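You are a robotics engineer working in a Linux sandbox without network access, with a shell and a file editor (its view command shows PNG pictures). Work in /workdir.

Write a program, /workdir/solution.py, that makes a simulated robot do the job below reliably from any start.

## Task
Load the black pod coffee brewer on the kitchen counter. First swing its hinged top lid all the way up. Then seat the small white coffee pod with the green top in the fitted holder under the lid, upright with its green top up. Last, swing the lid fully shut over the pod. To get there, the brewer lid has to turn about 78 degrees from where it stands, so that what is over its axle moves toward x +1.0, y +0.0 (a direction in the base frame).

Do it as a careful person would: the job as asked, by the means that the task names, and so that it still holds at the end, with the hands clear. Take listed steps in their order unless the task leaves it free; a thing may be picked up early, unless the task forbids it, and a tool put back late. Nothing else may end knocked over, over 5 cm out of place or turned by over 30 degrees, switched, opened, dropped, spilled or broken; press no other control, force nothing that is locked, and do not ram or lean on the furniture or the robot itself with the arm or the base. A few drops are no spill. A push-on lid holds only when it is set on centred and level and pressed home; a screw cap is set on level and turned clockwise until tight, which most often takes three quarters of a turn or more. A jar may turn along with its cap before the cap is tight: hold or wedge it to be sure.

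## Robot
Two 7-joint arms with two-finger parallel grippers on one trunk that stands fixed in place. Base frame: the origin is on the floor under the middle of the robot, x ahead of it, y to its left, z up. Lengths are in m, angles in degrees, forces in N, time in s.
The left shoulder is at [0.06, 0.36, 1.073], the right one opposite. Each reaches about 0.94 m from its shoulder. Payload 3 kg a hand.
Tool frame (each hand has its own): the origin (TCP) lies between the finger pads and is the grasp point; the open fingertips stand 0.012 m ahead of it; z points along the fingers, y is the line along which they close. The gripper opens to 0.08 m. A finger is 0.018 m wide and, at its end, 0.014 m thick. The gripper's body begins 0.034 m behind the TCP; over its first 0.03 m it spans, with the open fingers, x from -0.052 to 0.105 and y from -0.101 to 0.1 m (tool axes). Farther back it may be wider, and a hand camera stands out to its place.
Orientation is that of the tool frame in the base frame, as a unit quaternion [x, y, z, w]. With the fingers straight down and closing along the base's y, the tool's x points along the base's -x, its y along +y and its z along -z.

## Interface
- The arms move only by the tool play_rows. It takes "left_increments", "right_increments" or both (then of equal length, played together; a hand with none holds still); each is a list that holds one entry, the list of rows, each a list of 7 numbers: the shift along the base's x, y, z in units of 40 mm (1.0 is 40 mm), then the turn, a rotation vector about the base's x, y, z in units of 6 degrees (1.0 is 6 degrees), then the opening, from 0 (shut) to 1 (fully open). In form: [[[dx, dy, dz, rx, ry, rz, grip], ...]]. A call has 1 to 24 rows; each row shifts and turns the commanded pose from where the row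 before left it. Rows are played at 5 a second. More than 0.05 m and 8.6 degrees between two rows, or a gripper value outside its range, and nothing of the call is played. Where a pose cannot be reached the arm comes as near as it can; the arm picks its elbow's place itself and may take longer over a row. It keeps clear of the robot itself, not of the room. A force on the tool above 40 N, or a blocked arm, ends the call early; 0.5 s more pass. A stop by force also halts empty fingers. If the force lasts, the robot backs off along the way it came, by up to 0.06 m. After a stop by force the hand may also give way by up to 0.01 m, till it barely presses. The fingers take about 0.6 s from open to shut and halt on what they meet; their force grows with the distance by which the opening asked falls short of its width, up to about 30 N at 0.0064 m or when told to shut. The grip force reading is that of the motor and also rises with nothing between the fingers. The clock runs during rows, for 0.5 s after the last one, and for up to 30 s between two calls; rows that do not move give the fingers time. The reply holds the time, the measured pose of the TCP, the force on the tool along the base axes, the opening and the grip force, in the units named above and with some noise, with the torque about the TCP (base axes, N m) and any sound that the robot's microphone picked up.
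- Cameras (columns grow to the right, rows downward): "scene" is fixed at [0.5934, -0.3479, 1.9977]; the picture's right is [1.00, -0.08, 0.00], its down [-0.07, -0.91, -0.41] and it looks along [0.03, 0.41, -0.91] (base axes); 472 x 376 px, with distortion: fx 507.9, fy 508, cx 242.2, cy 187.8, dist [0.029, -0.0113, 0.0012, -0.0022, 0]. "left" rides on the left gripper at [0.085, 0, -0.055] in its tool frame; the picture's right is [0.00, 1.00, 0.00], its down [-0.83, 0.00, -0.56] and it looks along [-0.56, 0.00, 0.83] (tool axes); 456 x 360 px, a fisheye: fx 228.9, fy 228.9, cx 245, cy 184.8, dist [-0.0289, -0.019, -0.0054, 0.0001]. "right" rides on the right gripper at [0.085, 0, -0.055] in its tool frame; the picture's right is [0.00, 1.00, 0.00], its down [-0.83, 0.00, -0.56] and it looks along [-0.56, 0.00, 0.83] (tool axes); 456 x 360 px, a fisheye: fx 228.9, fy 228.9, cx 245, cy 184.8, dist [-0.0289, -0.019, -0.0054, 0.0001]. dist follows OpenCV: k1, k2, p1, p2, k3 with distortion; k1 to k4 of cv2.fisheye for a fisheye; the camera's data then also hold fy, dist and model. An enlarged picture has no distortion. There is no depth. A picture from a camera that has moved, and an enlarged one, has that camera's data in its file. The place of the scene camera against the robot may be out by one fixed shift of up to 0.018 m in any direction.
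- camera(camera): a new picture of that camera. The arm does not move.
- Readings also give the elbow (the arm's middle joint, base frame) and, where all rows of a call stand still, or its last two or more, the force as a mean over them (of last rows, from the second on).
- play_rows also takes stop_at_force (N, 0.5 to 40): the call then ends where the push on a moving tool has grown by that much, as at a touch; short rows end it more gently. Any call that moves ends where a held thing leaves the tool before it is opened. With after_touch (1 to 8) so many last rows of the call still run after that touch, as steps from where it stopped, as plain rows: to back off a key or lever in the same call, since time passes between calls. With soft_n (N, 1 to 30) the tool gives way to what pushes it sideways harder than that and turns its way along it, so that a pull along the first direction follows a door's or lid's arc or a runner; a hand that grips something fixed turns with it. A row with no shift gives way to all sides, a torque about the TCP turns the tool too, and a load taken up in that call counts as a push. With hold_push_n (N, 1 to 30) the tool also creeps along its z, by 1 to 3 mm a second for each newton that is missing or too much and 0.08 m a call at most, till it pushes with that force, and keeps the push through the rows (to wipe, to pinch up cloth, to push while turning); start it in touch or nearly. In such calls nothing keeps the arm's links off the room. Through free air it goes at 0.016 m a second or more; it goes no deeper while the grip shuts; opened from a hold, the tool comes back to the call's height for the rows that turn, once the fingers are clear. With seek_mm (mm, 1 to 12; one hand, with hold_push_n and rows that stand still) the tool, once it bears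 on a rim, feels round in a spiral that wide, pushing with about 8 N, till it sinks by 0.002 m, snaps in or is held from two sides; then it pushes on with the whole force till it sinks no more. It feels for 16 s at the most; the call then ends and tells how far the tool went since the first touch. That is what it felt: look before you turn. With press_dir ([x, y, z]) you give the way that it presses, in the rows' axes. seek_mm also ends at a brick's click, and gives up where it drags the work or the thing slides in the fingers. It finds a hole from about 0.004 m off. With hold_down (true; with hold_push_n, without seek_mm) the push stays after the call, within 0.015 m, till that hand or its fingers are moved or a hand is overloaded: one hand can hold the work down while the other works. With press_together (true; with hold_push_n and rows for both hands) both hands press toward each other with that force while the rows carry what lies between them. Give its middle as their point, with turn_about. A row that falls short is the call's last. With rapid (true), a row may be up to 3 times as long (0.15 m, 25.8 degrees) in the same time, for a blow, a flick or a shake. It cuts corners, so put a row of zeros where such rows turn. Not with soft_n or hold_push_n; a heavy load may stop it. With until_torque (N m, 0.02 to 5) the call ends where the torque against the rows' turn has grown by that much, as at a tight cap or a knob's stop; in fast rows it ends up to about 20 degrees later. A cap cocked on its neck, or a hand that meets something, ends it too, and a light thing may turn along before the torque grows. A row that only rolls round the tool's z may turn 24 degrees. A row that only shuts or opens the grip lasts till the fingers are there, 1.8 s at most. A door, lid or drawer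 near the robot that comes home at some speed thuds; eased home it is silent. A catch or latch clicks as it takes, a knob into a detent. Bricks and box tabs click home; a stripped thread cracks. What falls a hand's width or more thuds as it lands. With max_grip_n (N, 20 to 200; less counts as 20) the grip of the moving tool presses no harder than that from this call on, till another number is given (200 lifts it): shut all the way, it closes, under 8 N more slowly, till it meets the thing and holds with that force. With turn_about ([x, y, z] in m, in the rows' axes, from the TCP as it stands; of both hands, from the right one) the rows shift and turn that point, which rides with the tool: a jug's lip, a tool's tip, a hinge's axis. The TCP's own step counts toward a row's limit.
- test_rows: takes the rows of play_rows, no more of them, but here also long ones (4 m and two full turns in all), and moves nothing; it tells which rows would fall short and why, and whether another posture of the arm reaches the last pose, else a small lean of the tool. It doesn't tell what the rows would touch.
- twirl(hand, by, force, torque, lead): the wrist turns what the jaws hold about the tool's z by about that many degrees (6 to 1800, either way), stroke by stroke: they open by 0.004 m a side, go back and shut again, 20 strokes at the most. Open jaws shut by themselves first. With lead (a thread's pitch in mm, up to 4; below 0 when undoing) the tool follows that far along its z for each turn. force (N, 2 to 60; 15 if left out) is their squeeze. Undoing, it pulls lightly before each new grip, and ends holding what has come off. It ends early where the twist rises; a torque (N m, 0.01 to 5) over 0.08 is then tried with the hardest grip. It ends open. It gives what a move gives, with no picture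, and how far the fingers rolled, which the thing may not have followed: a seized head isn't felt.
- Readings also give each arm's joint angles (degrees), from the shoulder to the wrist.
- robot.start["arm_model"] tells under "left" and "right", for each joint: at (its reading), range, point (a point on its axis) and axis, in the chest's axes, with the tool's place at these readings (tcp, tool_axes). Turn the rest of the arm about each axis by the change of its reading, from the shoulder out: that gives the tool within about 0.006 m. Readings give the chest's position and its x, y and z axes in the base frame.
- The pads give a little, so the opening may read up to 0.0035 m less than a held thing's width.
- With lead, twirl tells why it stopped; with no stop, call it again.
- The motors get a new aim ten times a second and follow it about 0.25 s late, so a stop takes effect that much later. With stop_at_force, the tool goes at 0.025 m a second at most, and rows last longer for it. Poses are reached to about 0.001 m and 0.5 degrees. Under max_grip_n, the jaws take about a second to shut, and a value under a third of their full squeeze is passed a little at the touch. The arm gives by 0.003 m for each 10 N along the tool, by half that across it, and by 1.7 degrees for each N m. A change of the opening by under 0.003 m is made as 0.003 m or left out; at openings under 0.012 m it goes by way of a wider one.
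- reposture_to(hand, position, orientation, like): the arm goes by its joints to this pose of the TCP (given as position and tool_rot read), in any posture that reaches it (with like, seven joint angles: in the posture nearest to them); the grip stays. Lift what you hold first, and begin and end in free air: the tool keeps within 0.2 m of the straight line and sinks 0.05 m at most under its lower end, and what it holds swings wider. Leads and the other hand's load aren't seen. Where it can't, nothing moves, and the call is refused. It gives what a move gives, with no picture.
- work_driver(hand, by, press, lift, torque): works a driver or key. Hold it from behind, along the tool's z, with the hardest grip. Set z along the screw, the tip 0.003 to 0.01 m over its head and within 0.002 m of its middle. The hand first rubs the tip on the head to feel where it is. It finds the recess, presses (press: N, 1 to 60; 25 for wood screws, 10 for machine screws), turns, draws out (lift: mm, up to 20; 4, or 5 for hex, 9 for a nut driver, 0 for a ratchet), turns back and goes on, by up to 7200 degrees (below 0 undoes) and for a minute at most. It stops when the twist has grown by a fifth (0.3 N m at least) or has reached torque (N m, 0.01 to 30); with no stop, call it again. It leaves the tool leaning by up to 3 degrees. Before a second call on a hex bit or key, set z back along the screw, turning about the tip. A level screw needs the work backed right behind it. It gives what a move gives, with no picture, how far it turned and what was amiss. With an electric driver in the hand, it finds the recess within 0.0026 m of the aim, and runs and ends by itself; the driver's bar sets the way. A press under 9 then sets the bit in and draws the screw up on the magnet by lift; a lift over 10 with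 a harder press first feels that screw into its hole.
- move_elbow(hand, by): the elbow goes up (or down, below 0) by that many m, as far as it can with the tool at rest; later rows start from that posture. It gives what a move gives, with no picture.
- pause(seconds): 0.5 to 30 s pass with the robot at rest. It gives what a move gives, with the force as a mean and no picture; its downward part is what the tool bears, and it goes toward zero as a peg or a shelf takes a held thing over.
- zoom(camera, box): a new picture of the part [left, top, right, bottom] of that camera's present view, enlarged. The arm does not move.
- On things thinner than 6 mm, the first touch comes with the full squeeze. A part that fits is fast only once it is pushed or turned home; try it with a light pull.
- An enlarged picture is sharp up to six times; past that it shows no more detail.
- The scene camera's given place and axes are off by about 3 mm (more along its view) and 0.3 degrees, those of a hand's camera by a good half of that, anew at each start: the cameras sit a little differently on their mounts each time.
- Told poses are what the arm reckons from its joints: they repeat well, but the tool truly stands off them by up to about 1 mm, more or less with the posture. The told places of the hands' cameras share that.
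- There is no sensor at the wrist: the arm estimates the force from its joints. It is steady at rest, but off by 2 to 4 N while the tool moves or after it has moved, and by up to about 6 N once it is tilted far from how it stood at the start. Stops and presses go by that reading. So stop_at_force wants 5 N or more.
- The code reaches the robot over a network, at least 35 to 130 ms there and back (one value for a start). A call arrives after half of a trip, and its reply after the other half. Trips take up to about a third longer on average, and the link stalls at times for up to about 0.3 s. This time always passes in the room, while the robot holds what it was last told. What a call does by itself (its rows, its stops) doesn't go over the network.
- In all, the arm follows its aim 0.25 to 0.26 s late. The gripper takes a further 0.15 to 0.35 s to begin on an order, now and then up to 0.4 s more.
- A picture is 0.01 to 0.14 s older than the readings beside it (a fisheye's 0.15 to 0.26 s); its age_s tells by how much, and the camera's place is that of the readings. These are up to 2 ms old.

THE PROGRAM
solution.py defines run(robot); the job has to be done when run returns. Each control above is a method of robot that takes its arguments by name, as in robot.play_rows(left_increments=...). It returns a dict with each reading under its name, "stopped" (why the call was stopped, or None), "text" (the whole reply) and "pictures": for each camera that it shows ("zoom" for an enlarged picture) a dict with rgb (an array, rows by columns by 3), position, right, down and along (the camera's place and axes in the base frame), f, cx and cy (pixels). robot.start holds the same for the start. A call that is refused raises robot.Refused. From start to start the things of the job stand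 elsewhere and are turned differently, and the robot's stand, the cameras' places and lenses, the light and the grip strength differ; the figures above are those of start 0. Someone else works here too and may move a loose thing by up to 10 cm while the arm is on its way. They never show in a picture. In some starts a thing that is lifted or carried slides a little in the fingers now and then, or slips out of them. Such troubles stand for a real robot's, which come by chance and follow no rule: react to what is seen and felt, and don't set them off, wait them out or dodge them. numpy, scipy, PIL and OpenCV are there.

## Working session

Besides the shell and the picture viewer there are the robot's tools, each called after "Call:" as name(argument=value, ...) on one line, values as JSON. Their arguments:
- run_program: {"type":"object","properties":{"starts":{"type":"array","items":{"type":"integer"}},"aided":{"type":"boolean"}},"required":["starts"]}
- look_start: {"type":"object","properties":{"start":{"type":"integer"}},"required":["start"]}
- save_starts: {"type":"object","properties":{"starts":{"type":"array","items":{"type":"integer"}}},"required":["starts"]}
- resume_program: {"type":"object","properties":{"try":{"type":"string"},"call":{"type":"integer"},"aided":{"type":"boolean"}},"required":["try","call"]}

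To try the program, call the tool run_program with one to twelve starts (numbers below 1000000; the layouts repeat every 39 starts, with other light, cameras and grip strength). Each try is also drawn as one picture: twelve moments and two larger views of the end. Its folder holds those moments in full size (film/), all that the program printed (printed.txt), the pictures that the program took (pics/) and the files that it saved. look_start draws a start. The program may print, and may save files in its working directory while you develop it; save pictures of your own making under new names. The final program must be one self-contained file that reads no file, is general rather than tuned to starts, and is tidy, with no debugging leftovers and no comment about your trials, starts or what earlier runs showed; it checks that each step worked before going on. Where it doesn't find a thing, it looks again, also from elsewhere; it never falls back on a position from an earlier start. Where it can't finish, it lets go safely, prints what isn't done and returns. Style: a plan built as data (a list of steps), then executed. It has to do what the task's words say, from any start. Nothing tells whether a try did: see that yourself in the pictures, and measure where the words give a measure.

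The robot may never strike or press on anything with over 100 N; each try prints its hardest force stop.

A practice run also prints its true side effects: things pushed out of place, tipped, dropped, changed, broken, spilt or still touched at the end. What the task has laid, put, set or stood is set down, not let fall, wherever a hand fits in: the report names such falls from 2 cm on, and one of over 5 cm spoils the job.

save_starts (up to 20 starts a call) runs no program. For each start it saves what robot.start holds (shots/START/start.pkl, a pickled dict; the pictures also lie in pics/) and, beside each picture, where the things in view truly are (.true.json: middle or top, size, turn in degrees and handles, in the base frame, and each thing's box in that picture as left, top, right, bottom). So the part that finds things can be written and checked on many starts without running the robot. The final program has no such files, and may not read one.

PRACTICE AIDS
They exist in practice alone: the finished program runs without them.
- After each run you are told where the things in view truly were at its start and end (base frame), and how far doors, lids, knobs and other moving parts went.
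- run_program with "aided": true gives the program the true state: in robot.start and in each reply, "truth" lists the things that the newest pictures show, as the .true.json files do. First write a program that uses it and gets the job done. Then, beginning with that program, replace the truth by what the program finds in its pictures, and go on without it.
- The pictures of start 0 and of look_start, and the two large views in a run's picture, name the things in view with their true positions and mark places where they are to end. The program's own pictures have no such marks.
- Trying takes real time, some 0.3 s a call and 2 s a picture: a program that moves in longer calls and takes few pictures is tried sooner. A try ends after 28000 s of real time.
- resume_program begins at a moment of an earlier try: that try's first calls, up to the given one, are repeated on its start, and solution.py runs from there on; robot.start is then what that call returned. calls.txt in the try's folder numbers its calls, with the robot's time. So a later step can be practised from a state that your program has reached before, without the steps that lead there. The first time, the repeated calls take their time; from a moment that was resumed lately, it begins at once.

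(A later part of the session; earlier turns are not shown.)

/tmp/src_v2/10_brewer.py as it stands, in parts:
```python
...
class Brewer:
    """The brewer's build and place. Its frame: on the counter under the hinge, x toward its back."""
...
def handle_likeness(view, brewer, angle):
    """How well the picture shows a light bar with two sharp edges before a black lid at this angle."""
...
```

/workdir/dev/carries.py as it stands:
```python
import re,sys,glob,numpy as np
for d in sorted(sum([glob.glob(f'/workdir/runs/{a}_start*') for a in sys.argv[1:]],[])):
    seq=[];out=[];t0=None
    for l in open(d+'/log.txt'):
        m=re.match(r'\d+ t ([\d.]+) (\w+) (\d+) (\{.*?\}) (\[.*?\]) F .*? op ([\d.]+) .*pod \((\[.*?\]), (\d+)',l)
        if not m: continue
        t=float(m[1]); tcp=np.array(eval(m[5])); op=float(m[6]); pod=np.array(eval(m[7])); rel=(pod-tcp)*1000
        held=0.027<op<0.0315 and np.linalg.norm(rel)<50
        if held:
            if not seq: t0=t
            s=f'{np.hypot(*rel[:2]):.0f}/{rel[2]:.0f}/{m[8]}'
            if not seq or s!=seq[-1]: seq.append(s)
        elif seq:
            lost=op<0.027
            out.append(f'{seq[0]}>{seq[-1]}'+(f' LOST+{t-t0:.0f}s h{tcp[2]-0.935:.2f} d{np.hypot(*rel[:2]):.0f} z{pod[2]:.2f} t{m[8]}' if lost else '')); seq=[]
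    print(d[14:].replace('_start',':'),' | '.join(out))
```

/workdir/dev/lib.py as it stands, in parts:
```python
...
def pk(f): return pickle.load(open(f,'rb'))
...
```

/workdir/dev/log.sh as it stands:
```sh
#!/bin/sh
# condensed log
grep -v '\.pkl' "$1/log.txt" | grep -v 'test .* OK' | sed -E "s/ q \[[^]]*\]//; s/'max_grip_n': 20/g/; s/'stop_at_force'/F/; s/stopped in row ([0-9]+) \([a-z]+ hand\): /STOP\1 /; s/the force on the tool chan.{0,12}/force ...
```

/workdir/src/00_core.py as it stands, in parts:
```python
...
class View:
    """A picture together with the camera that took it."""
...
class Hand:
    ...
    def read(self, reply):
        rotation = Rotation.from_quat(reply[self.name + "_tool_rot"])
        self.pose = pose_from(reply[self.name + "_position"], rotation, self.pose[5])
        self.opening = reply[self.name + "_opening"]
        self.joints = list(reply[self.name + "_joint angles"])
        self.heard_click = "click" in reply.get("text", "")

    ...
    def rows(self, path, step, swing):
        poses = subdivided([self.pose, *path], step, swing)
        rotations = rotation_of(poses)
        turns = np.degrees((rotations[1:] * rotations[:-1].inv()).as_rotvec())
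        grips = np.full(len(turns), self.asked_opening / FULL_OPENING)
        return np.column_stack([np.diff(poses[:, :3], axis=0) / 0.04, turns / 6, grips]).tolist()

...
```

Call:
run_program(starts=[15,23,33,20,29,30,32,34,36,37], aided=true)

```text
start 15: the program ran to its end; ended at 237 s after 199 calls; force stops 0; side effects: coffee pod tipped; picture: runs/017_start15/film.png
truly, at the start (base frame, m): brewer lid middle [0.785, -0.17, 1.173], turned to -0.0 degrees (shut 0.0, open 80.0); decaf coffee pod middle [0.797, 0.02, 0.932], turned -170.0 degrees
truly, at the end (base frame, m): brewer lid middle [0.836, -0.17, 1.231], turned to 80.0 degrees (shut 0.0, open 80.0); decaf coffee pod middle [0.704, -0.011, 0.925], turned 52.0 degrees; pod holder top [0.785, -0.17, 1.11], turned -90.0 degrees; brew button middle [0.726, -0.21, 1.132], slid to -0.0 (shut 0.0, open 0.003); cup size dial middle [0.722, -0.128, 1.132], turned to 60.0 degrees (shut 0.0, open 120.0)
truly, parts that move: brewer lid turns from 0 (shut) to 80 (open) degrees: -0 at the start, -0 to 80 on the way, 80 at the end; brew button slides from 0 (shut) to 3 (open) mm: -0 at the start, -0 to -0 on the way, -0 at the end; cup size dial turns from 0 (shut) to 120 (open) degrees: 60 at the start, 60 to 60 on the way, 60 at the end; dishwasher start button slides from 0 (shut) to 3 (open) mm: -0 at the start, -0 to -0 on the way, -0 at the end; dishwasher dial turns from 0 (shut) to 120 (open) degrees: 0 at the start, 0 to 0 on the way, 0 at the end; bug lamp switch turns from 0 (shut) to 40 (open) degrees: -0 at the start, -0 to -0 on the way, -0 at the end; bug lamp tray slides from 0 (shut) to 60 (open) mm: 0 at the start, 0 to 0 on the way, 0 at the end; radio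 tuning knob turns from 0 (shut) to 240 (open) degrees: 40 at the start, 40 to 40 on the way, 40 at the end
# plan_transfer: 15.5 l spot pick t40 h-80 tw80 place t50 h-30 tw210 pitch90
seat the pod upright in the holder: the left hand did not arrive (stopped in row 23 (left hand): the held thing left the tool; the commanded pose is now the measured one)
seat the pod upright in the holder: no hand can take the pod where it is
seat the pod upright in the holder: no hand can take the pod where it is
seat the pod upright in the holder: no hand can take the pod where it is
seat the pod upright in the holder: no hand can take the pod where it is
# plan_transfer: 15.0 l spot pick t5 h0 tw0 place t5 h-15 tw15 pitch180
# plan_transfer: 3.5 l spot pick t5 h-154 tw154 place t5 h30 tw-30 pitch90
seat the pod upright in the holder: the pod is no longer where it was seen
seat the pod upright in the holder: no hand can take the pod where it is
seat the pod upright in the holder: no hand can take the pod where it is
Not done: seat the pod upright in the holder; swing the lid fully shut

start 23: the program ran to its end; ended at 282 s after 216 calls; force stops 0; side effects: none; picture: runs/017_start23/film.png
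truly, at the start (base frame, m): brewer lid middle [0.785, -0.12, 1.173], turned to -0.0 degrees (shut 0.0, open 80.0); decaf coffee pod middle [0.674, 0.157, 0.932], turned -65.0 degrees; brew button middle [0.726, -0.16, 1.132], slid to -0.0 (shut 0.0, open 0.003); cup size dial middle [0.722, -0.078, 1.132], turned to 60.0 degrees (shut 0.0, open 120.0)
truly, at the end (base frame, m): brewer lid middle [0.787, -0.12, 1.173], turned to -0.0 degrees (shut 0.0, open 80.0); decaf coffee pod middle [0.79, -0.115, 1.132], turned 12.0 degrees; brew button middle [0.728, -0.16, 1.132], slid to -0.0 (shut 0.0, open 0.003); cup size dial middle [0.724, -0.078, 1.132], turned to 60.0 degrees (shut 0.0, open 120.0)
truly, parts that move: brewer lid turns from 0 (shut) to 80 (open) degrees: -0 at the start, -0 to 80 on the way, -0 at the end; brew button slides from 0 (shut) to 3 (open) mm: -0 at the start, -0 to -0 on the way, -0 at the end; cup size dial turns from 0 (shut) to 120 (open) degrees: 60 at the start, 60 to 60 on the way, 60 at the end; dishwasher start button slides from 0 (shut) to 3 (open) mm: -0 at the start, -0 to -0 on the way, -0 at the end; dishwasher dial turns from 0 (shut) to 120 (open) degrees: 0 at the start, 0 to 0 on the way, 0 at the end; bug lamp switch turns from 0 (shut) to 40 (open) degrees: -0 at the start, -0 to -0 on the way, -0 at the end; radio tuning knob turns from 0 (shut) to 240 (open) degrees: 40 at the start, 40 to 40 on the way, 40 at the end; towel chest top drawer slides from 0 (shut) to 370 (open) mm: 0 at the start, 0 to 0 on the way, 0 at the end
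# plan_transfer: 14.7 r spot pick t40 h26 tw-26 place t50 h45 tw-225 pitch90
seat the pod upright in the holder: the pod is not in the hand
# plan_transfer: 15.5 l spot pick t40 h-67 tw67 place t50 h-15 tw195 pitch90
seat the pod upright in the holder: no hand can take the pod where it is
seat the pod upright in the holder: no hand can take the pod where it is
seat the pod upright in the holder: no hand can take the pod where it is
seat the pod upright in the holder: no hand can take the pod where it is
seat the pod upright in the holder: no hand can take the pod where it is
# plan_transfer: 2.1 r SEAT pick t50 h-16 tw-164 place t40 h-1 tw1 pitch0
Done: the pod is seated and the lid is shut.

start 33: the program ran to its end; ended at 216 s after 193 calls; force stops 0; side effects: coffee pod tipped; picture: runs/017_start33/film.png
truly, at the start (base frame, m): brewer lid middle [0.785, -0.17, 1.173], turned to -0.0 degrees (shut 0.0, open 80.0); decaf coffee pod middle [0.686, 0.18, 0.932], turned -8.0 degrees
truly, at the end (base frame, m): brewer lid middle [0.836, -0.17, 1.231], turned to 80.0 degrees (shut 0.0, open 80.0); decaf coffee pod middle [0.725, 0.011, 0.925], turned -117.0 degrees; pod holder top [0.785, -0.17, 1.11], turned -90.0 degrees; brew button middle [0.726, -0.21, 1.132], slid to -0.0 (shut 0.0, open 0.003); cup size dial middle [0.722, -0.128, 1.132], turned to 60.0 degrees (shut 0.0, open 120.0)
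truly, parts that move: brewer lid turns from 0 (shut) to 80 (open) degrees: -0 at the start, -0 to 80 on the way, 80 at the end; brew button slides from 0 (shut) to 3 (open) mm: -0 at the start, -0 to -0 on the way, -0 at the end; cup size dial turns from 0 (shut) to 120 (open) degrees: 60 at the start, 60 to 60 on the way, 60 at the end; dishwasher start button slides from 0 (shut) to 3 (open) mm: -0 at the start, -0 to -0 on the way, -0 at the end; dishwasher dial turns from 0 (shut) to 120 (open) degrees: 0 at the start, 0 to 0 on the way, 0 at the end; bug lamp switch turns from 0 (shut) to 40 (open) degrees: -0 at the start, -0 to -0 on the way, -0 at the end; radio tuning knob turns from 0 (shut) to 240 (open) degrees: 40 at the start, 40 to 40 on the way, 40 at the end; towel chest top drawer slides from 0 (shut) to 370 (open) mm: 0 at the start, 0 to 0 on the way, 0 at the end
# plan_transfer: 14.9 l spot pick t40 h-8 tw8 place t50 h-30 tw210 pitch90
seat the pod upright in the holder: no hand can take the pod where it is
seat the pod upright in the holder: no hand can take the pod where it is
seat the pod upright in the holder: no hand can take the pod where it is
seat the pod upright in the holder: no hand can take the pod where it is
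seat the pod upright in the holder: no hand can take the pod where it is
seat the pod upright in the holder: no hand can take the pod where it is
seat the pod upright in the holder: no hand can take the pod where it is
seat the pod upright in the holder: no hand can take the pod where it is
Not done: seat the pod upright in the holder; swing the lid fully shut

start 20: the program ran to its end; ended at 241 s after 211 calls; force stops 0; side effects: coffee pod tipped; coffee pod on the floor; picture: runs/017_start20/film.png
truly, at the start (base frame, m): brewer lid middle [0.785, -0.12, 1.173], turned to -0.0 degrees (shut 0.0, open 80.0); decaf coffee pod middle [0.713, 0.257, 0.932], turned -70.0 degrees
truly, at the end (base frame, m): brewer lid middle [0.836, -0.12, 1.231], turned to 80.0 degrees (shut 0.0, open 80.0); decaf coffee pod middle [0.454, 0.533, 0.015], turned 42.0 degrees; pod holder top [0.785, -0.12, 1.11], turned -90.0 degrees; brew button middle [0.726, -0.16, 1.132], slid to -0.0 (shut 0.0, open 0.003); cup size dial middle [0.723, -0.078, 1.132], turned to 60.0 degrees (shut 0.0, open 120.0)
truly, parts that move: brewer lid turns from 0 (shut) to 80 (open) degrees: -0 at the start, -0 to 80 on the way, 80 at the end; brew button slides from 0 (shut) to 3 (open) mm: -0 at the start, -0 to -0 on the way, -0 at the end; cup size dial turns from 0 (shut) to 120 (open) degrees: 60 at the start, 60 to 60 on the way, 60 at the end; dishwasher start button slides from 0 (shut) to 3 (open) mm: -0 at the start, -0 to -0 on the way, -0 at the end; dishwasher dial turns from 0 (shut) to 120 (open) degrees: 0 at the start, 0 to 0 on the way, 0 at the end; bug lamp switch turns from 0 (shut) to 40 (open) degrees: -0 at the start, -0 to -0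 on the way, -0 at the end; radio tuning knob turns from 0 (shut) to 240 (open) degrees: 40 at the start, 40 to 40 on the way, 40 at the end; towel chest top drawer slides from 0 (shut) to 370 (open) mm: 0 at the start, 0 to 0 on the way, 0 at the end
# plan_transfer: 2.2 r SEAT pick t40 h30 tw-30 place t40 h-1 tw1 pitch0
# DROP at [0.744 0.138 1.147] 6/15 lid (80.0, [0.845, -0.12, 1.172]) pod ([0.454, 0.533, 0.015], 90, 42.0)
seat the pod upright in the holder: dropped
seat the pod upright in the holder: no hand can take the pod where it is
seat the pod upright in the holder: no hand can take the pod where it is
# plan_transfer: 3.4 r spot pick t5 h-90 tw90 place t5 h90 tw-90 pitch90
seat the pod upright in the holder: the pod is no longer where it was seen
seat the pod upright in the holder: no hand can take the pod where it is
seat the pod upright in the holder: no hand can take the pod where it is
seat the pod upright in the holder: no hand can take the pod where it is
seat the pod upright in the holder: no hand can take the pod where it is
Not done: seat the pod upright in the holder; swing the lid fully shut

start 29: the program ran to its end; ended at 271 s after 327 calls; force stops 0; side effects: coffee pod tipped; coffee pod on the floor; coffee pod was dropped, not set down; picture: runs/017_start29/film.png
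truly, at the start (base frame, m): brewer lid middle [0.735, -0.12, 1.173], turned to -0.0 degrees (shut 0.0, open 80.0); decaf coffee pod middle [0.796, 0.146, 0.932], turned -32.0 degrees; brew button middle [0.676, -0.16, 1.132], slid to -0.0 (shut 0.0, open 0.003); cup size dial middle [0.672, -0.078, 1.132], turned to 60.0 degrees (shut 0.0, open 120.0)
truly, at the end (base frame, m): brewer lid middle [0.786, -0.12, 1.231], turned to 80.0 degrees (shut 0.0, open 80.0); decaf coffee pod middle [0.262, 0.174, 0.015], turned -58.0 degrees; pod holder top [0.735, -0.12, 1.11], turned -90.0 degrees; brew button middle [0.676, -0.16, 1.132], slid to -0.0 (shut 0.0, open 0.003); cup size dial middle [0.672, -0.078, 1.132], turned to 60.0 degrees (shut 0.0, open 120.0)
truly, parts that move: brewer lid turns from 0 (shut) to 80 (open) degrees: -0 at the start, -0 to 80 on the way, 80 at the end; brew button slides from 0 (shut) to 3 (open) mm: -0 at the start, -0 to -0 on the way, -0 at the end; cup size dial turns from 0 (shut) to 120 (open) degrees: 60 at the start, 60 to 60 on the way, 60 at the end; dishwasher start button slides from 0 (shut) to 3 (open) mm: -0 at the start, -0 to -0 on the way, -0 at the end; dishwasher dial turns from 0 (shut) to 120 (open) degrees: 0 at the start, 0 to 0 on the way, 0 at the end; bug lamp switch turns from 0 (shut) to 40 (open) degrees: -0 at the start, -0 to -0 on the way, -0 at the end; bug lamp tray slides from 0 (shut) to 60 (open) mm: 0 at the start, 0 to 0 on the way, 0 at the end; radio tuning knob turns from 0 (shut) to 240 (open) degrees: 40 at the start, 40 to 40 on the way, 40 at the end
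# plan_transfer: 2.1 l SEAT pick t40 h-31 tw31 place t40 h-7 tw7 pitch0
# DROP at [0.751 0.083 1.122] 4/12 lid (80.0, [0.795, -0.12, 1.172]) pod ([0.264, 0.176, 0.017], 84, -58.0)
seat the pod upright in the holder: dropped
seat the pod upright in the holder: no hand can take the pod where it is
seat the pod upright in the holder: no hand can take the pod where it is
seat the pod upright in the holder: no hand can take the pod where it is
seat the pod upright in the holder: no hand can take the pod where it is
# plan_transfer: 3.5 l spot pick t5 h163 tw197 place t5 h-45 tw45 pitch90
seat the pod upright in the holder: the pod is no longer where it was seen
# plan_transfer: 2.6 r SEAT pick t50 h76 tw-256 place t40 h-2 tw2 pitch0
seat the pod upright in the holder: no hand can take the pod where it is
# plan_transfer: 3.5 l spot pick t5 h-168 tw168 place t5 h-45 tw45 pitch90
seat the pod upright in the holder: the pod is no longer where it was seen
Not done: seat the pod upright in the holder; swing the lid fully shut

start 30: the program ran to its end; ended at 280 s after 220 calls; force stops 0; side effects: coffee pod tipped; coffee pod on the floor; picture: runs/017_start30/film.png
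truly, at the start (base frame, m): brewer lid middle [0.785, -0.12, 1.173], turned to -0.0 degrees (shut 0.0, open 80.0); decaf coffee pod middle [0.722, 0.285, 0.932], turned 117.0 degrees; brew button middle [0.726, -0.16, 1.132], slid to -0.0 (shut 0.0, open 0.003); cup size dial middle [0.722, -0.078, 1.132], turned to 60.0 degrees (shut 0.0, open 120.0)
truly, at the end (base frame, m): brewer lid middle [0.835, -0.12, 1.231], turned to 79.8 degrees (shut 0.0, open 80.0); pod holder top [0.785, -0.12, 1.11], turned -90.0 degrees; brew button middle [0.726, -0.16, 1.132], slid to -0.0 (shut 0.0, open 0.003); cup size dial middle [0.722, -0.078, 1.132], turned to 60.0 degrees (shut 0.0, open 120.0)
truly, parts that move: brewer lid turns from 0 (shut) to 80 (open) degrees: -0 at the start, -0 to 80 on the way, 79.8 at the end; brew button slides from 0 (shut) to 3 (open) mm: -0 at the start, -0 to -0 on the way, -0 at the end; cup size dial turns from 0 (shut) to 120 (open) degrees: 60 at the start, 60 to 60 on the way, 60 at the end; dishwasher start button slides from 0 (shut) to 3 (open) mm: -0 at the start, -0 to -0 on the way, -0 at the end; dishwasher dial turns from 0 (shut) to 120 (open) degrees: 0 at the start, 0 to 0 on the way, 0 at the end; bug lamp switch turns from 0 (shut) to 40 (open) degrees: -0 at the start, -0 to -0 on the way, -0 at the end; radio tuning knob turns from 0 (shut) to 240 (open) degrees: 40 at the start, 40 to 40 on the way, 40 at the end; towel chest top drawer slides from 0 (shut) to 370 (open) mm: 0 at the start, 0 to 0 on the way, 0 at the end
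# plan_transfer: 4.2 l spot pick t5 h28 tw-28 place t5 h-45 tw45 pitch0
# plan_transfer: 1.7 r SEAT pick t40 h47 tw-47 place t40 h-0 tw0 pitch0
# DROP at [0.728 0.123 1.094] 3/13 lid (79.8, [0.845, -0.12, 1.172]) pod ([-0.7, -0.544, 0.015], 90, 24.0)
seat the pod upright in the holder: dropped
# plan_transfer: 3.4 l spot pick t5 h-11 tw11 place t5 h-60 tw60 pitch90
# plan_transfer: 3.5 l spot pick t5 h166 tw14 place t5 h30 tw150 pitch90
seat the pod upright in the holder: the pod is no longer where it was seen
seat the pod upright in the holder: no hand can take the pod where it is
seat the pod upright in the holder: no hand can take the pod where it is
seat the pod upright in the holder: no hand can take the pod where it is
seat the pod upright in the holder: no hand can take the pod where it is
seat the pod upright in the holder: no hand can take the pod where it is
seat the pod upright in the holder: the pod is not in sight
Not done: seat the pod upright in the holder; swing the lid fully shut

start 32: the program ran to its end; ended at 184 s after 192 calls; force stops 0; side effects: coffee pod tipped; coffee pod on the floor; coffee pod was dropped, not set down; picture: runs/017_start32/film.png
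truly, at the start (base frame, m): brewer lid middle [0.735, -0.12, 1.173], turned to -0.0 degrees (shut 0.0, open 80.0); decaf coffee pod middle [0.635, 0.168, 0.932], turned -51.0 degrees
truly, at the end (base frame, m): brewer lid middle [0.786, -0.12, 1.231], turned to 80.0 degrees (shut 0.0, open 80.0); decaf coffee pod middle [0.578, -0.163, 0.015], turned -157.0 degrees; pod holder top [0.735, -0.12, 1.11], turned -90.0 degrees; brew button middle [0.676, -0.16, 1.132], slid to -0.0 (shut 0.0, open 0.003); cup size dial middle [0.672, -0.078, 1.132], turned to 60.0 degrees (shut 0.0, open 120.0)
truly, parts that move: brewer lid turns from 0 (shut) to 80 (open) degrees: -0 at the start, -0 to 80 on the way, 80 at the end; brew button slides from 0 (shut) to 3 (open) mm: -0 at the start, -0 to -0 on the way, -0 at the end; cup size dial turns from 0 (shut) to 120 (open) degrees: 60 at the start, 60 to 60 on the way, 60 at the end; dishwasher start button slides from 0 (shut) to 3 (open) mm: -0 at the start, -0 to -0 on the way, -0 at the end; dishwasher dial turns from 0 (shut) to 120 (open) degrees: 0 at the start, 0 to 0 on the way, 0 at the end; bug lamp switch turns from 0 (shut) to 40 (open) degrees: -0 at the start, -0 to -0 on the way, -0 at the end; radio tuning knob turns from 0 (shut) to 240 (open) degrees: 40 at the start, 40 to 40 on the way, 40 at the end; radio power button slides from 0 (shut) to 3 (open) mm: -0 at the start, -0 to -0 on the way, -0 at the end
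# plan_transfer: 1.7 r SEAT pick t40 h40 tw-40 place t40 h-0 tw0 pitch0
# DROP at [0.67  0.089 1.122] 4/13 lid (80.0, [0.795, -0.12, 1.172]) pod ([0.578, -0.163, 0.015], 90, -157.0)
seat the pod upright in the holder: dropped
seat the pod upright in the holder: no hand can take the pod where it is
seat the pod upright in the holder: no hand can take the pod where it is
seat the pod upright in the holder: no hand can take the pod where it is
seat the pod upright in the holder: no hand can take the pod where it is
seat the pod upright in the holder: no hand can take the pod where it is
seat the pod upright in the holder: no hand can take the pod where it is
seat the pod upright in the holder: no hand can take the pod where it is
Not done: seat the pod upright in the holder; swing the lid fully shut

start 34: the program ran to its end; ended at 190 s after 125 calls; force stops 0; side effects: none; picture: runs/017_start34/film.png
truly, at the start (base frame, m): brewer lid middle [0.735, -0.12, 1.173], turned to -0.0 degrees (shut 0.0, open 80.0); decaf coffee pod middle [0.659, 0.297, 0.932], turned 129.0 degrees; brew button middle [0.676, -0.16, 1.132], slid to -0.0 (shut 0.0, open 0.003); cup size dial middle [0.672, -0.078, 1.132], turned to 60.0 degrees (shut 0.0, open 120.0)
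truly, at the end (base frame, m): brewer lid middle [0.736, -0.12, 1.173], turned to -0.0 degrees (shut 0.0, open 80.0); decaf coffee pod middle [0.732, -0.121, 1.132], turned 174.0 degrees; brew button middle [0.677, -0.16, 1.132], slid to -0.0 (shut 0.0, open 0.003); cup size dial middle [0.673, -0.078, 1.132], turned to 60.0 degrees (shut 0.0, open 120.0)
truly, parts that move: brewer lid turns from 0 (shut) to 80 (open) degrees: -0 at the start, -0 to 80 on the way, -0 at the end; brew button slides from 0 (shut) to 3 (open) mm: -0 at the start, -0 to -0 on the way, -0 at the end; cup size dial turns from 0 (shut) to 120 (open) degrees: 60 at the start, 60 to 60 on the way, 60 at the end; dishwasher start button slides from 0 (shut) to 3 (open) mm: -0 at the start, -0 to -0 on the way, -0 at the end; dishwasher dial turns from 0 (shut) to 120 (open) degrees: 0 at the start, 0 to 0 on the way, 0 at the end; bug lamp switch turns from 0 (shut) to 40 (open) degrees: -0 at the start, -0 to -0 on the way, -0 at the end; radio tuning knob turns from 0 (shut) to 240 (open) degrees: 40 at the start, 40 to 40 on the way, 40 at the end; towel chest top drawer slides from 0 (shut) to 370 (open) mm: 0 at the start, 0 to 0 on the way, 0 at the end
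# plan_transfer: 1.9 r SEAT pick t40 h40 tw-40 place t40 h-1 tw1 pitch0
# DROP at [0.68  0.203 1.112] 4/15 lid (80.0, [0.795, -0.12, 1.172]) pod ([0.635, 0.119, 0.925], 90, -139.0)
seat the pod upright in the holder: dropped
# plan_transfer: 1.5 l SEAT pick t50 h-28 tw208 place t40 h-6 tw6 pitch0
Done: the pod is seated and the lid is shut.

start 36: the program ran to its end; ended at 252 s after 202 calls; force stops 0; side effects: coffee pod tipped; coffee pod on the floor; coffee pod was dropped, not set down; picture: runs/017_start36/film.png
truly, at the start (base frame, m): brewer lid middle [0.785, -0.12, 1.173], turned to -0.0 degrees (shut 0.0, open 80.0); decaf coffee pod middle [0.84, 0.185, 0.932], turned -109.0 degrees; brew button middle [0.726, -0.16, 1.132], slid to -0.0 (shut 0.0, open 0.003); cup size dial middle [0.722, -0.078, 1.132], turned to 60.0 degrees (shut 0.0, open 120.0)
truly, at the end (base frame, m): brewer lid middle [0.836, -0.12, 1.231], turned to 80.0 degrees (shut 0.0, open 80.0); decaf coffee pod middle [0.415, -1.25, 0.015], turned -169.0 degrees; pod holder top [0.785, -0.12, 1.11], turned -90.0 degrees; brew button middle [0.726, -0.16, 1.132], slid to -0.0 (shut 0.0, open 0.003); cup size dial middle [0.722, -0.078, 1.132], turned to 60.0 degrees (shut 0.0, open 120.0)
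truly, parts that move: brewer lid turns from 0 (shut) to 80 (open) degrees: -0 at the start, -0 to 80 on the way, 80 at the end; brew button slides from 0 (shut) to 3 (open) mm: -0 at the start, -0 to -0 on the way, -0 at the end; cup size dial turns from 0 (shut) to 120 (open) degrees: 60 at the start, 60 to 60 on the way, 60 at the end; dishwasher start button slides from 0 (shut) to 3 (open) mm: -0 at the start, -0 to -0 on the way, -0 at the end; dishwasher dial turns from 0 (shut) to 120 (open) degrees: 0 at the start, 0 to 0 on the way, 0 at the end; bug lamp switch turns from 0 (shut) to 40 (open) degrees: -0 at the start, -0 to -0 on the way, -0 at the end; bug lamp tray slides from 0 (shut) to 60 (open) mm: 0 at the start, 0 to 0 on the way, 0 at the end; radio tuning knob turns from 0 (shut) to 240 (open) degrees: 40 at the start, 40 to 40 on the way, 40 at the end
# plan_transfer: 4.3 l spot pick t20 h-19 tw19 place t20 h-45 tw45 pitch0
seat the pod upright in the holder: the pod is not in the hand
# plan_transfer: 4.4 l spot pick t35 h-18 tw18 place t35 h-45 tw45 pitch0
# plan_transfer: 1.7 r SEAT pick t40 h46 tw-46 place t40 h-1 tw1 pitch0
# DROP at [0.716 0.021 1.225] 8/13 lid (80.0, [0.845, -0.12, 1.172]) pod ([0.427, -1.238, 0.029], 69, -139.0)
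seat the pod upright in the holder: dropped
seat the pod upright in the holder: no hand can take the pod where it is
seat the pod upright in the holder: no hand can take the pod where it is
seat the pod upright in the holder: no hand can take the pod where it is
seat the pod upright in the holder: no hand can take the pod where it is
seat the pod upright in the holder: no hand can take the pod where it is
seat the pod upright in the holder: no hand can take the pod where it is
Not done: seat the pod upright in the holder; swing the lid fully shut

start 37: the program ran to its end; ended at 150 s after 97 calls; force stops 0; side effects: none; picture: runs/017_start37/film.png
truly, at the start (base frame, m): brewer lid middle [0.785, -0.12, 1.173], turned to -0.0 degrees (shut 0.0, open 80.0); decaf coffee pod middle [0.739, 0.103, 0.932], turned -163.0 degrees; brew button middle [0.726, -0.16, 1.132], slid to -0.0 (shut 0.0, open 0.003); cup size dial middle [0.722, -0.078, 1.132], turned to 60.0 degrees (shut 0.0, open 120.0)
truly, at the end (base frame, m): brewer lid middle [0.835, -0.12, 1.231], turned to 79.3 degrees (shut 0.0, open 80.0); decaf coffee pod middle [0.775, -0.13, 1.132], turned -178.0 degrees; pod holder top [0.785, -0.12, 1.11], turned -90.0 degrees; brew button middle [0.726, -0.16, 1.132], slid to -0.0 (shut 0.0, open 0.003); cup size dial middle [0.722, -0.078, 1.132], turned to 60.0 degrees (shut 0.0, open 120.0)
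truly, parts that move: brewer lid turns from 0 (shut) to 80 (open) degrees: -0 at the start, -0 to 80 on the way, 79.3 at the end; brew button slides from 0 (shut) to 3 (open) mm: -0 at the start, -0 to -0 on the way, -0 at the end; cup size dial turns from 0 (shut) to 120 (open) degrees: 60 at the start, 60 to 60 on the way, 60 at the end; dishwasher start button slides from 0 (shut) to 3 (open) mm: -0 at the start, -0 to -0 on the way, -0 at the end; dishwasher dial turns from 0 (shut) to 120 (open) degrees: 0 at the start, 0 to 0 on the way, 0 at the end; bug lamp switch turns from 0 (shut) to 40 (open) degrees: -0 at the start, -0 to -0 on the way, -0 at the end; bug lamp tray slides from 0 (shut) to 60 (open) mm: 0 at the start, 0 to 0 on the way, 0 at the end; radio tuning knob turns from 0 (shut) to 240 (open) degrees: 40 at the start, 40 to 40 on the way, 40 at the end
# plan_transfer: 1.7 r SEAT pick t40 h18 tw-18 place t40 h-1 tw1 pitch0
# DROP at [0.737 0.081 1.077] 2/12 lid (80.0, [0.845, -0.12, 1.172]) pod ([0.736, 0.073, 0.932], 0, -164.0)
seat the pod upright in the holder: dropped
# plan_transfer: 2.4 r SEAT pick t40 h7 tw-7 place t40 h-1 tw1 pitch0
Done: the pod is seated and the lid is shut.
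```

```bash
cd /workdir && sh dev/log.sh runs/017_start37 | tail -24 | cut -c1-200; ls runs/017_start37/*.pkl | tail -8; python3 dev/carries.py 009 010 011 012 013 014 015 016 017 | grep LOST
```

```text
# held_pod: pitch 0 h -1 at [ 0.761 -0.124  1.199] err [ 2.4 -0.  -0.5] tilt 0 yaw 178.0
72 t 109.6 r 4 {} [0.7786 -0.1218 1.2216] F [-0.5 -1.0 1.1] op 0.0296  lid (80.0 [0.845 -0.12 1.172]) pod ([0.779 -0.122 1.195] 0 178.0)
73 t 113.8 r 21 {F: 6} [0.7785 -0.1223 1.1746] F [2.4 -0.8 1.9] op 0.0296 STOP18 force0.0 [0.845 -0.12 1.172]) pod ([0.779 -0.123 1.148] 1 178.0)
74 t 115.0 r 3 {g} [0.7785 -0.1223 1.1746] F [2.2 -0.7 1.8] op 0.0296  lid (80.0 [0.845 -0.12 1.172]) pod ([0.779 -0.123 1.148] 1 178.0)
75 t 115.9 r 2 {} [0.7783 -0.1223 1.1755] F [2.2 -0.8 0.8] op 0.0296  lid (80.0 [0.845 -0.12 1.172]) pod ([0.779 -0.122 1.149] 1 178.0)
76 t 117.0 r 3 {g} [0.7784 -0.1223 1.1756] F [2.4 -0.6 1.0] op 0.0328  lid (80.0 [0.845 -0.12 1.172]) pod ([0.775 -0.13 1.132] 0 -178.0)
77 t 118.4 r 3 {g} [0.7784 -0.1222 1.1756] F [2.5 -0.9 1.0] op 0.0515  lid (80.0 [0.845 -0.12 1.172]) pod ([0.775 -0.13 1.132] 0 -178.0)
78 t 120.1 r 5 {} [0.7585 -0.1218 1.2256] F [2.5 -1.6 0.8] op 0.0515  lid (80.0 [0.845 -0.12 1.172]) pod ([0.775 -0.13 1.132] 0 -178.0)
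# put_in_holder: lid (80.0 [0.845 -0.12 1.172]) pod ([0.775 -0.13 1.132] 0 -178.0)
80 t 121.4 r 3 {} [0.7308 -0.1226 1.2806] F [1.7 -0.4 0.1] op 0.0515  lid (80.0 [0.845 -0.12 1.172]) pod ([0.775 -0.13 1.132] 0 -178.0)
# follow_brewer: [ 0.8413 -0.1236  0.9109]
84 t 125.8 r 17 {} [0.7683 -0.1221 1.341] F [0.9 -0.6 0.5] op 0.0238  lid (80.0 [0.845 -0.12 1.172]) pod ([0.775 -0.13 1.132] 0 -178.0)
# face_handle: 80.0 lid (80.0 [0.845 -0.12 1.172]) pod ([0.775 -0.13 1.132] 0 -178.0) lamp [ 0.7253 -0.1224  1.1209] head -0.6
86 t 128.7 r 4 {F: 10} [0.8139 -0.1235 1.3122] F [0.9 -0.8 0.8] op 0.0238  lid (80.0 [0.845 -0.12 1.172]) pod ([0.775 -0.13 1.132] 0 -178.0)
87 t 130.6 r 3 {g} [0.8139 -0.1236 1.3122] F [1.1 -0.8 0.8] op 0.0097  lid (80.0 [0.845 -0.12 1.172]) pod ([0.775 -0.13 1.132] 0 -178.0)
88 t 132.0 r 3 {g} [0.8139 -0.1236 1.3122] F [1.0 -0.8 0.9] op 0.0137  lid (80.0 [0.845 -0.12 1.172]) pod ([0.775 -0.13 1.132] 0 -178.0)
89 t 136.5 r 20 {} [0.6994 -0.1219 1.1974] F [1.7 -0.4 2.3] op 0.0137  lid (79.3 [0.845 -0.12 1.172]) pod ([0.775 -0.13 1.132] 0 -178.0)
90 t 140.3 r 16 {F: 15} [0.6973 -0.122 1.1631] F [2.6 -0.7 2.2] op 0.0137  lid (79.3 [0.845 -0.12 1.172]) pod ([0.775 -0.13 1.132] 0 -178.0)
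91 t 141.2 r 2 {F: 28} [0.6973 -0.1221 1.1621] F [2.7 -1.2 3.0] op 0.0137  lid (79.3 [0.845 -0.12 1.172]) pod ([0.775 -0.13 1.132] 0 -178.0)
92 t 142.3 r 2 {} [0.6981 -0.1225 1.1744] F [2.4 -0.7 1.7] op 0.0137  lid (79.3 [0.845 -0.12 1.172]) pod ([0.775 -0.13 1.132] 0 -178.0)
93 t 143.8 r 3 {g} [0.6982 -0.1226 1.1744] F [2.1 -0.7 2.0] op 0.0238  lid (79.3 [0.845 -0.12 1.172]) pod ([0.775 -0.13 1.132] 0 -178.0)
94 t 145.2 r 4 {} [0.6431 -0.121 1.1844] F [4.0 -0.9 3.0] op 0.0238  lid (79.3 [0.845 -0.12 1.172]) pod ([0.775 -0.13 1.132] 0 -178.0)
# face_handle: 0.0 lid (79.3 [0.845 -0.12 1.172]) pod ([0.775 -0.13 1.132] 0 -178.0) lamp [ 0.7253 -0.1224  1.1209] head -0.6
97 t 150.3 r 20 {} [0.3806 -0.2006 1.3313] F [1.4 -0.2 -0.9] op 0.0238  lid (79.3 [0.845 -0.12 1.172]) pod ([0.775 -0.13 1.132] 0 -178.0)
runs/017_start37/p056_left_zoom_examine.pkl
runs/017_start37/p061_right_zoom_examine.pkl
runs/017_start37/p070_right_zoom.pkl
runs/017_start37/p071_right_zoom_held_pod.pkl
runs/017_start37/p081_right_zoom.pkl
runs/017_start37/p082_right_zoom.pkl
runs/017_start37/p085_right_camera_face_handle.pkl
runs/017_start37/p095_right_camera_face_handle.pkl
013:9 8/-26/0>7/-26/0 LOST+4s h0.08 d31 z0.93 t90 | 4/-8/90>4/-8/90 LOST+3s h0.05 d4 z0.93 t90 | 5/-10/90>5/-9/90 | 27/-10/90>12/-25/4
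014:10 7/-26/0>6/-37/7 LOST+8s h0.29 d27 z1.18 t0 | 9/-26/0>9/-27/0
014:17 2/-26/0>2/-26/1 LOST+7s h0.05 d2 z0.93 t0 | 5/-25/0>5/-28/4
014:22 7/-26/0>6/-26/0 LOST+8s h0.08 d65 z0.93 t90 | 26/-11/90>26/-11/90 LOST+3s h0.06 d44 z0.93 t90 | 26/-11/90>12/-26/1
014:35 12/-25/0>12/-25/1 LOST+6s h0.08 d88 z0.93 t90 | 3/-9/90>3/-9/90 | 26/-11/90>11/-25/1
015:18 5/-24/0>5/-24/0 LOST+2s h0.07 d35 z0.93 t90 | 25/-9/90>25/-9/90 LOST+5s h0.16 d978 z0.07 t110
015:3 5/-25/0>5/-25/0 LOST+10s h0.27 d7 z1.13 t0
015:35 13/-25/0>12/-25/0 LOST+8s h0.08 d75 z0.93 t90 | 4/-8/90>4/-8/90
016:18 5/-24/0>6/-25/1 LOST+5s h0.08 d86 z0.93 t90 | 24/-10/90>12/-23/1
016:35 15/-26/0>15/-27/0 | 4/-26/0>4/-26/0 LOST+3s h0.08 d5 z0.93 t0 | 11/-26/0>11/-26/0
017:15 10/-25/0>10/-25/1 LOST+8s h0.06 d39 z0.93 t90
017:20 6/-24/0>5/-24/0 LOST+6s h0.21 d207 z0.06 t80
017:30 3/-23/0>3/-23/0 | 3/-24/0>3/-24/0 LOST+4s h0.16 d167 z0.94 t65
```

```bash
cd /workdir && cat > dev/t_handle.py <<'E'
exec(open('/workdir/dev/lib.py').read())
import re
A=np.arange(-3,85,0.5); rows=[]
for d in sorted(sum([glob.glob(f'/workdir/runs/{a}_start*') for a in sys.argv[1:]],[])):
    L=open(d+'/log.txt').read().split('\n'); f=None
    for l in L:
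        if 'camera_face_handle' in l: f=l.split()[1]
        m=re.match(r'# face_handle: ([-\d.]+) .*lamp \[(.*?)\] head ([-\d.]+)',l)
        if m:
            p=pk(d+'/'+f); B=Brewer(np.array(m[2].split(),float),float(m[3])); v=View(p); t=p['truth']['lid']['now']
            c=np.array([handle_likeness(v,B,a) for a in A]); near=abs(A-t)<4; other=abs(A-(80-t))<4
            rows.append((d[14:],round(t),c[near].max(),A[near][c[near].argmax()]-t,c[other].max(),c[abs(A-t)>6].max(),A[abs(A-t)>6][c[abs(A-t)>6].argmax()],float(m[1])))
for grp in (0,80):
    R=[r for r in rows if abs(r[1]-grp)<5]; X=np.array([r[2:7] for r in R])
    print(grp,len(R),'true: min %.2f med %.2f'%(X[:,0].min(),np.median(X[:,0])),'ang err',X[:,1].min(),X[:,1].max(),'| other end max %.2f | elsewhere max %.2f'%(X[:,2].max(),X[:,3].max()),'min margin %.2f'%(X[:,0]-X[:,3]).min())
    for r in sorted(R,key=lambda r:r[2]-r[5])[:6]: print('  ',r[0],np.round(r[1:],2))
for r in rows:
    if abs(r[1]-r[7])>5: print('MISS',r)
E
python3 dev/t_handle.py 014 015 016 017
```

```text
0 76 true: min 1.20 med 1.70 ang err -1.5 3.5 | other end max -0.26 | elsewhere max 2.44 min margin -0.82
   014_start25 [ 0.    1.2   3.5  -0.46  2.01 30.    0.  ]
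   014_start8 [ 0.    1.6   0.5  -0.41  2.38 30.    0.  ]
   016_start14 [ 0.    1.44 -0.5  -0.35  2.21 30.    0.  ]
   015_start3 [ 0.    1.69 -0.5  -0.42  2.41 30.    0.  ]
   014_start26 [ 0.    1.51  0.5  -0.44  2.2  30.    0.  ]
   015_start3 [ 0.    1.61 -0.5  -0.44  2.29 31.5   0.  ]
80 80 true: min 1.69 med 2.14 ang err -3.5 3.5 | other end max 0.73 | elsewhere max 1.82 min margin 0.38
   016_start14 [80.    1.73  1.   -1.83  1.35 31.   80.  ]
   017_start34 [80.    1.93  2.8   0.73  1.29 16.   80.  ]
   014_start13 [80.    1.69  1.   -1.26  0.88 70.5  80.  ]
   017_start37 [79.    1.79  3.2   0.38  0.99 30.    0.  ]
   016_start6 [80.    1.73  0.5  -1.05  0.92 28.   80.  ]
   016_start18 [80.    1.78  0.   -1.46  0.95 41.   80.  ]
MISS ('017_start37', 79, np.float32(1.7905893), np.float64(3.200000000000003), np.float32(0.3833301), np.float32(0.9876816), np.float64(30.0), 0.0)
```

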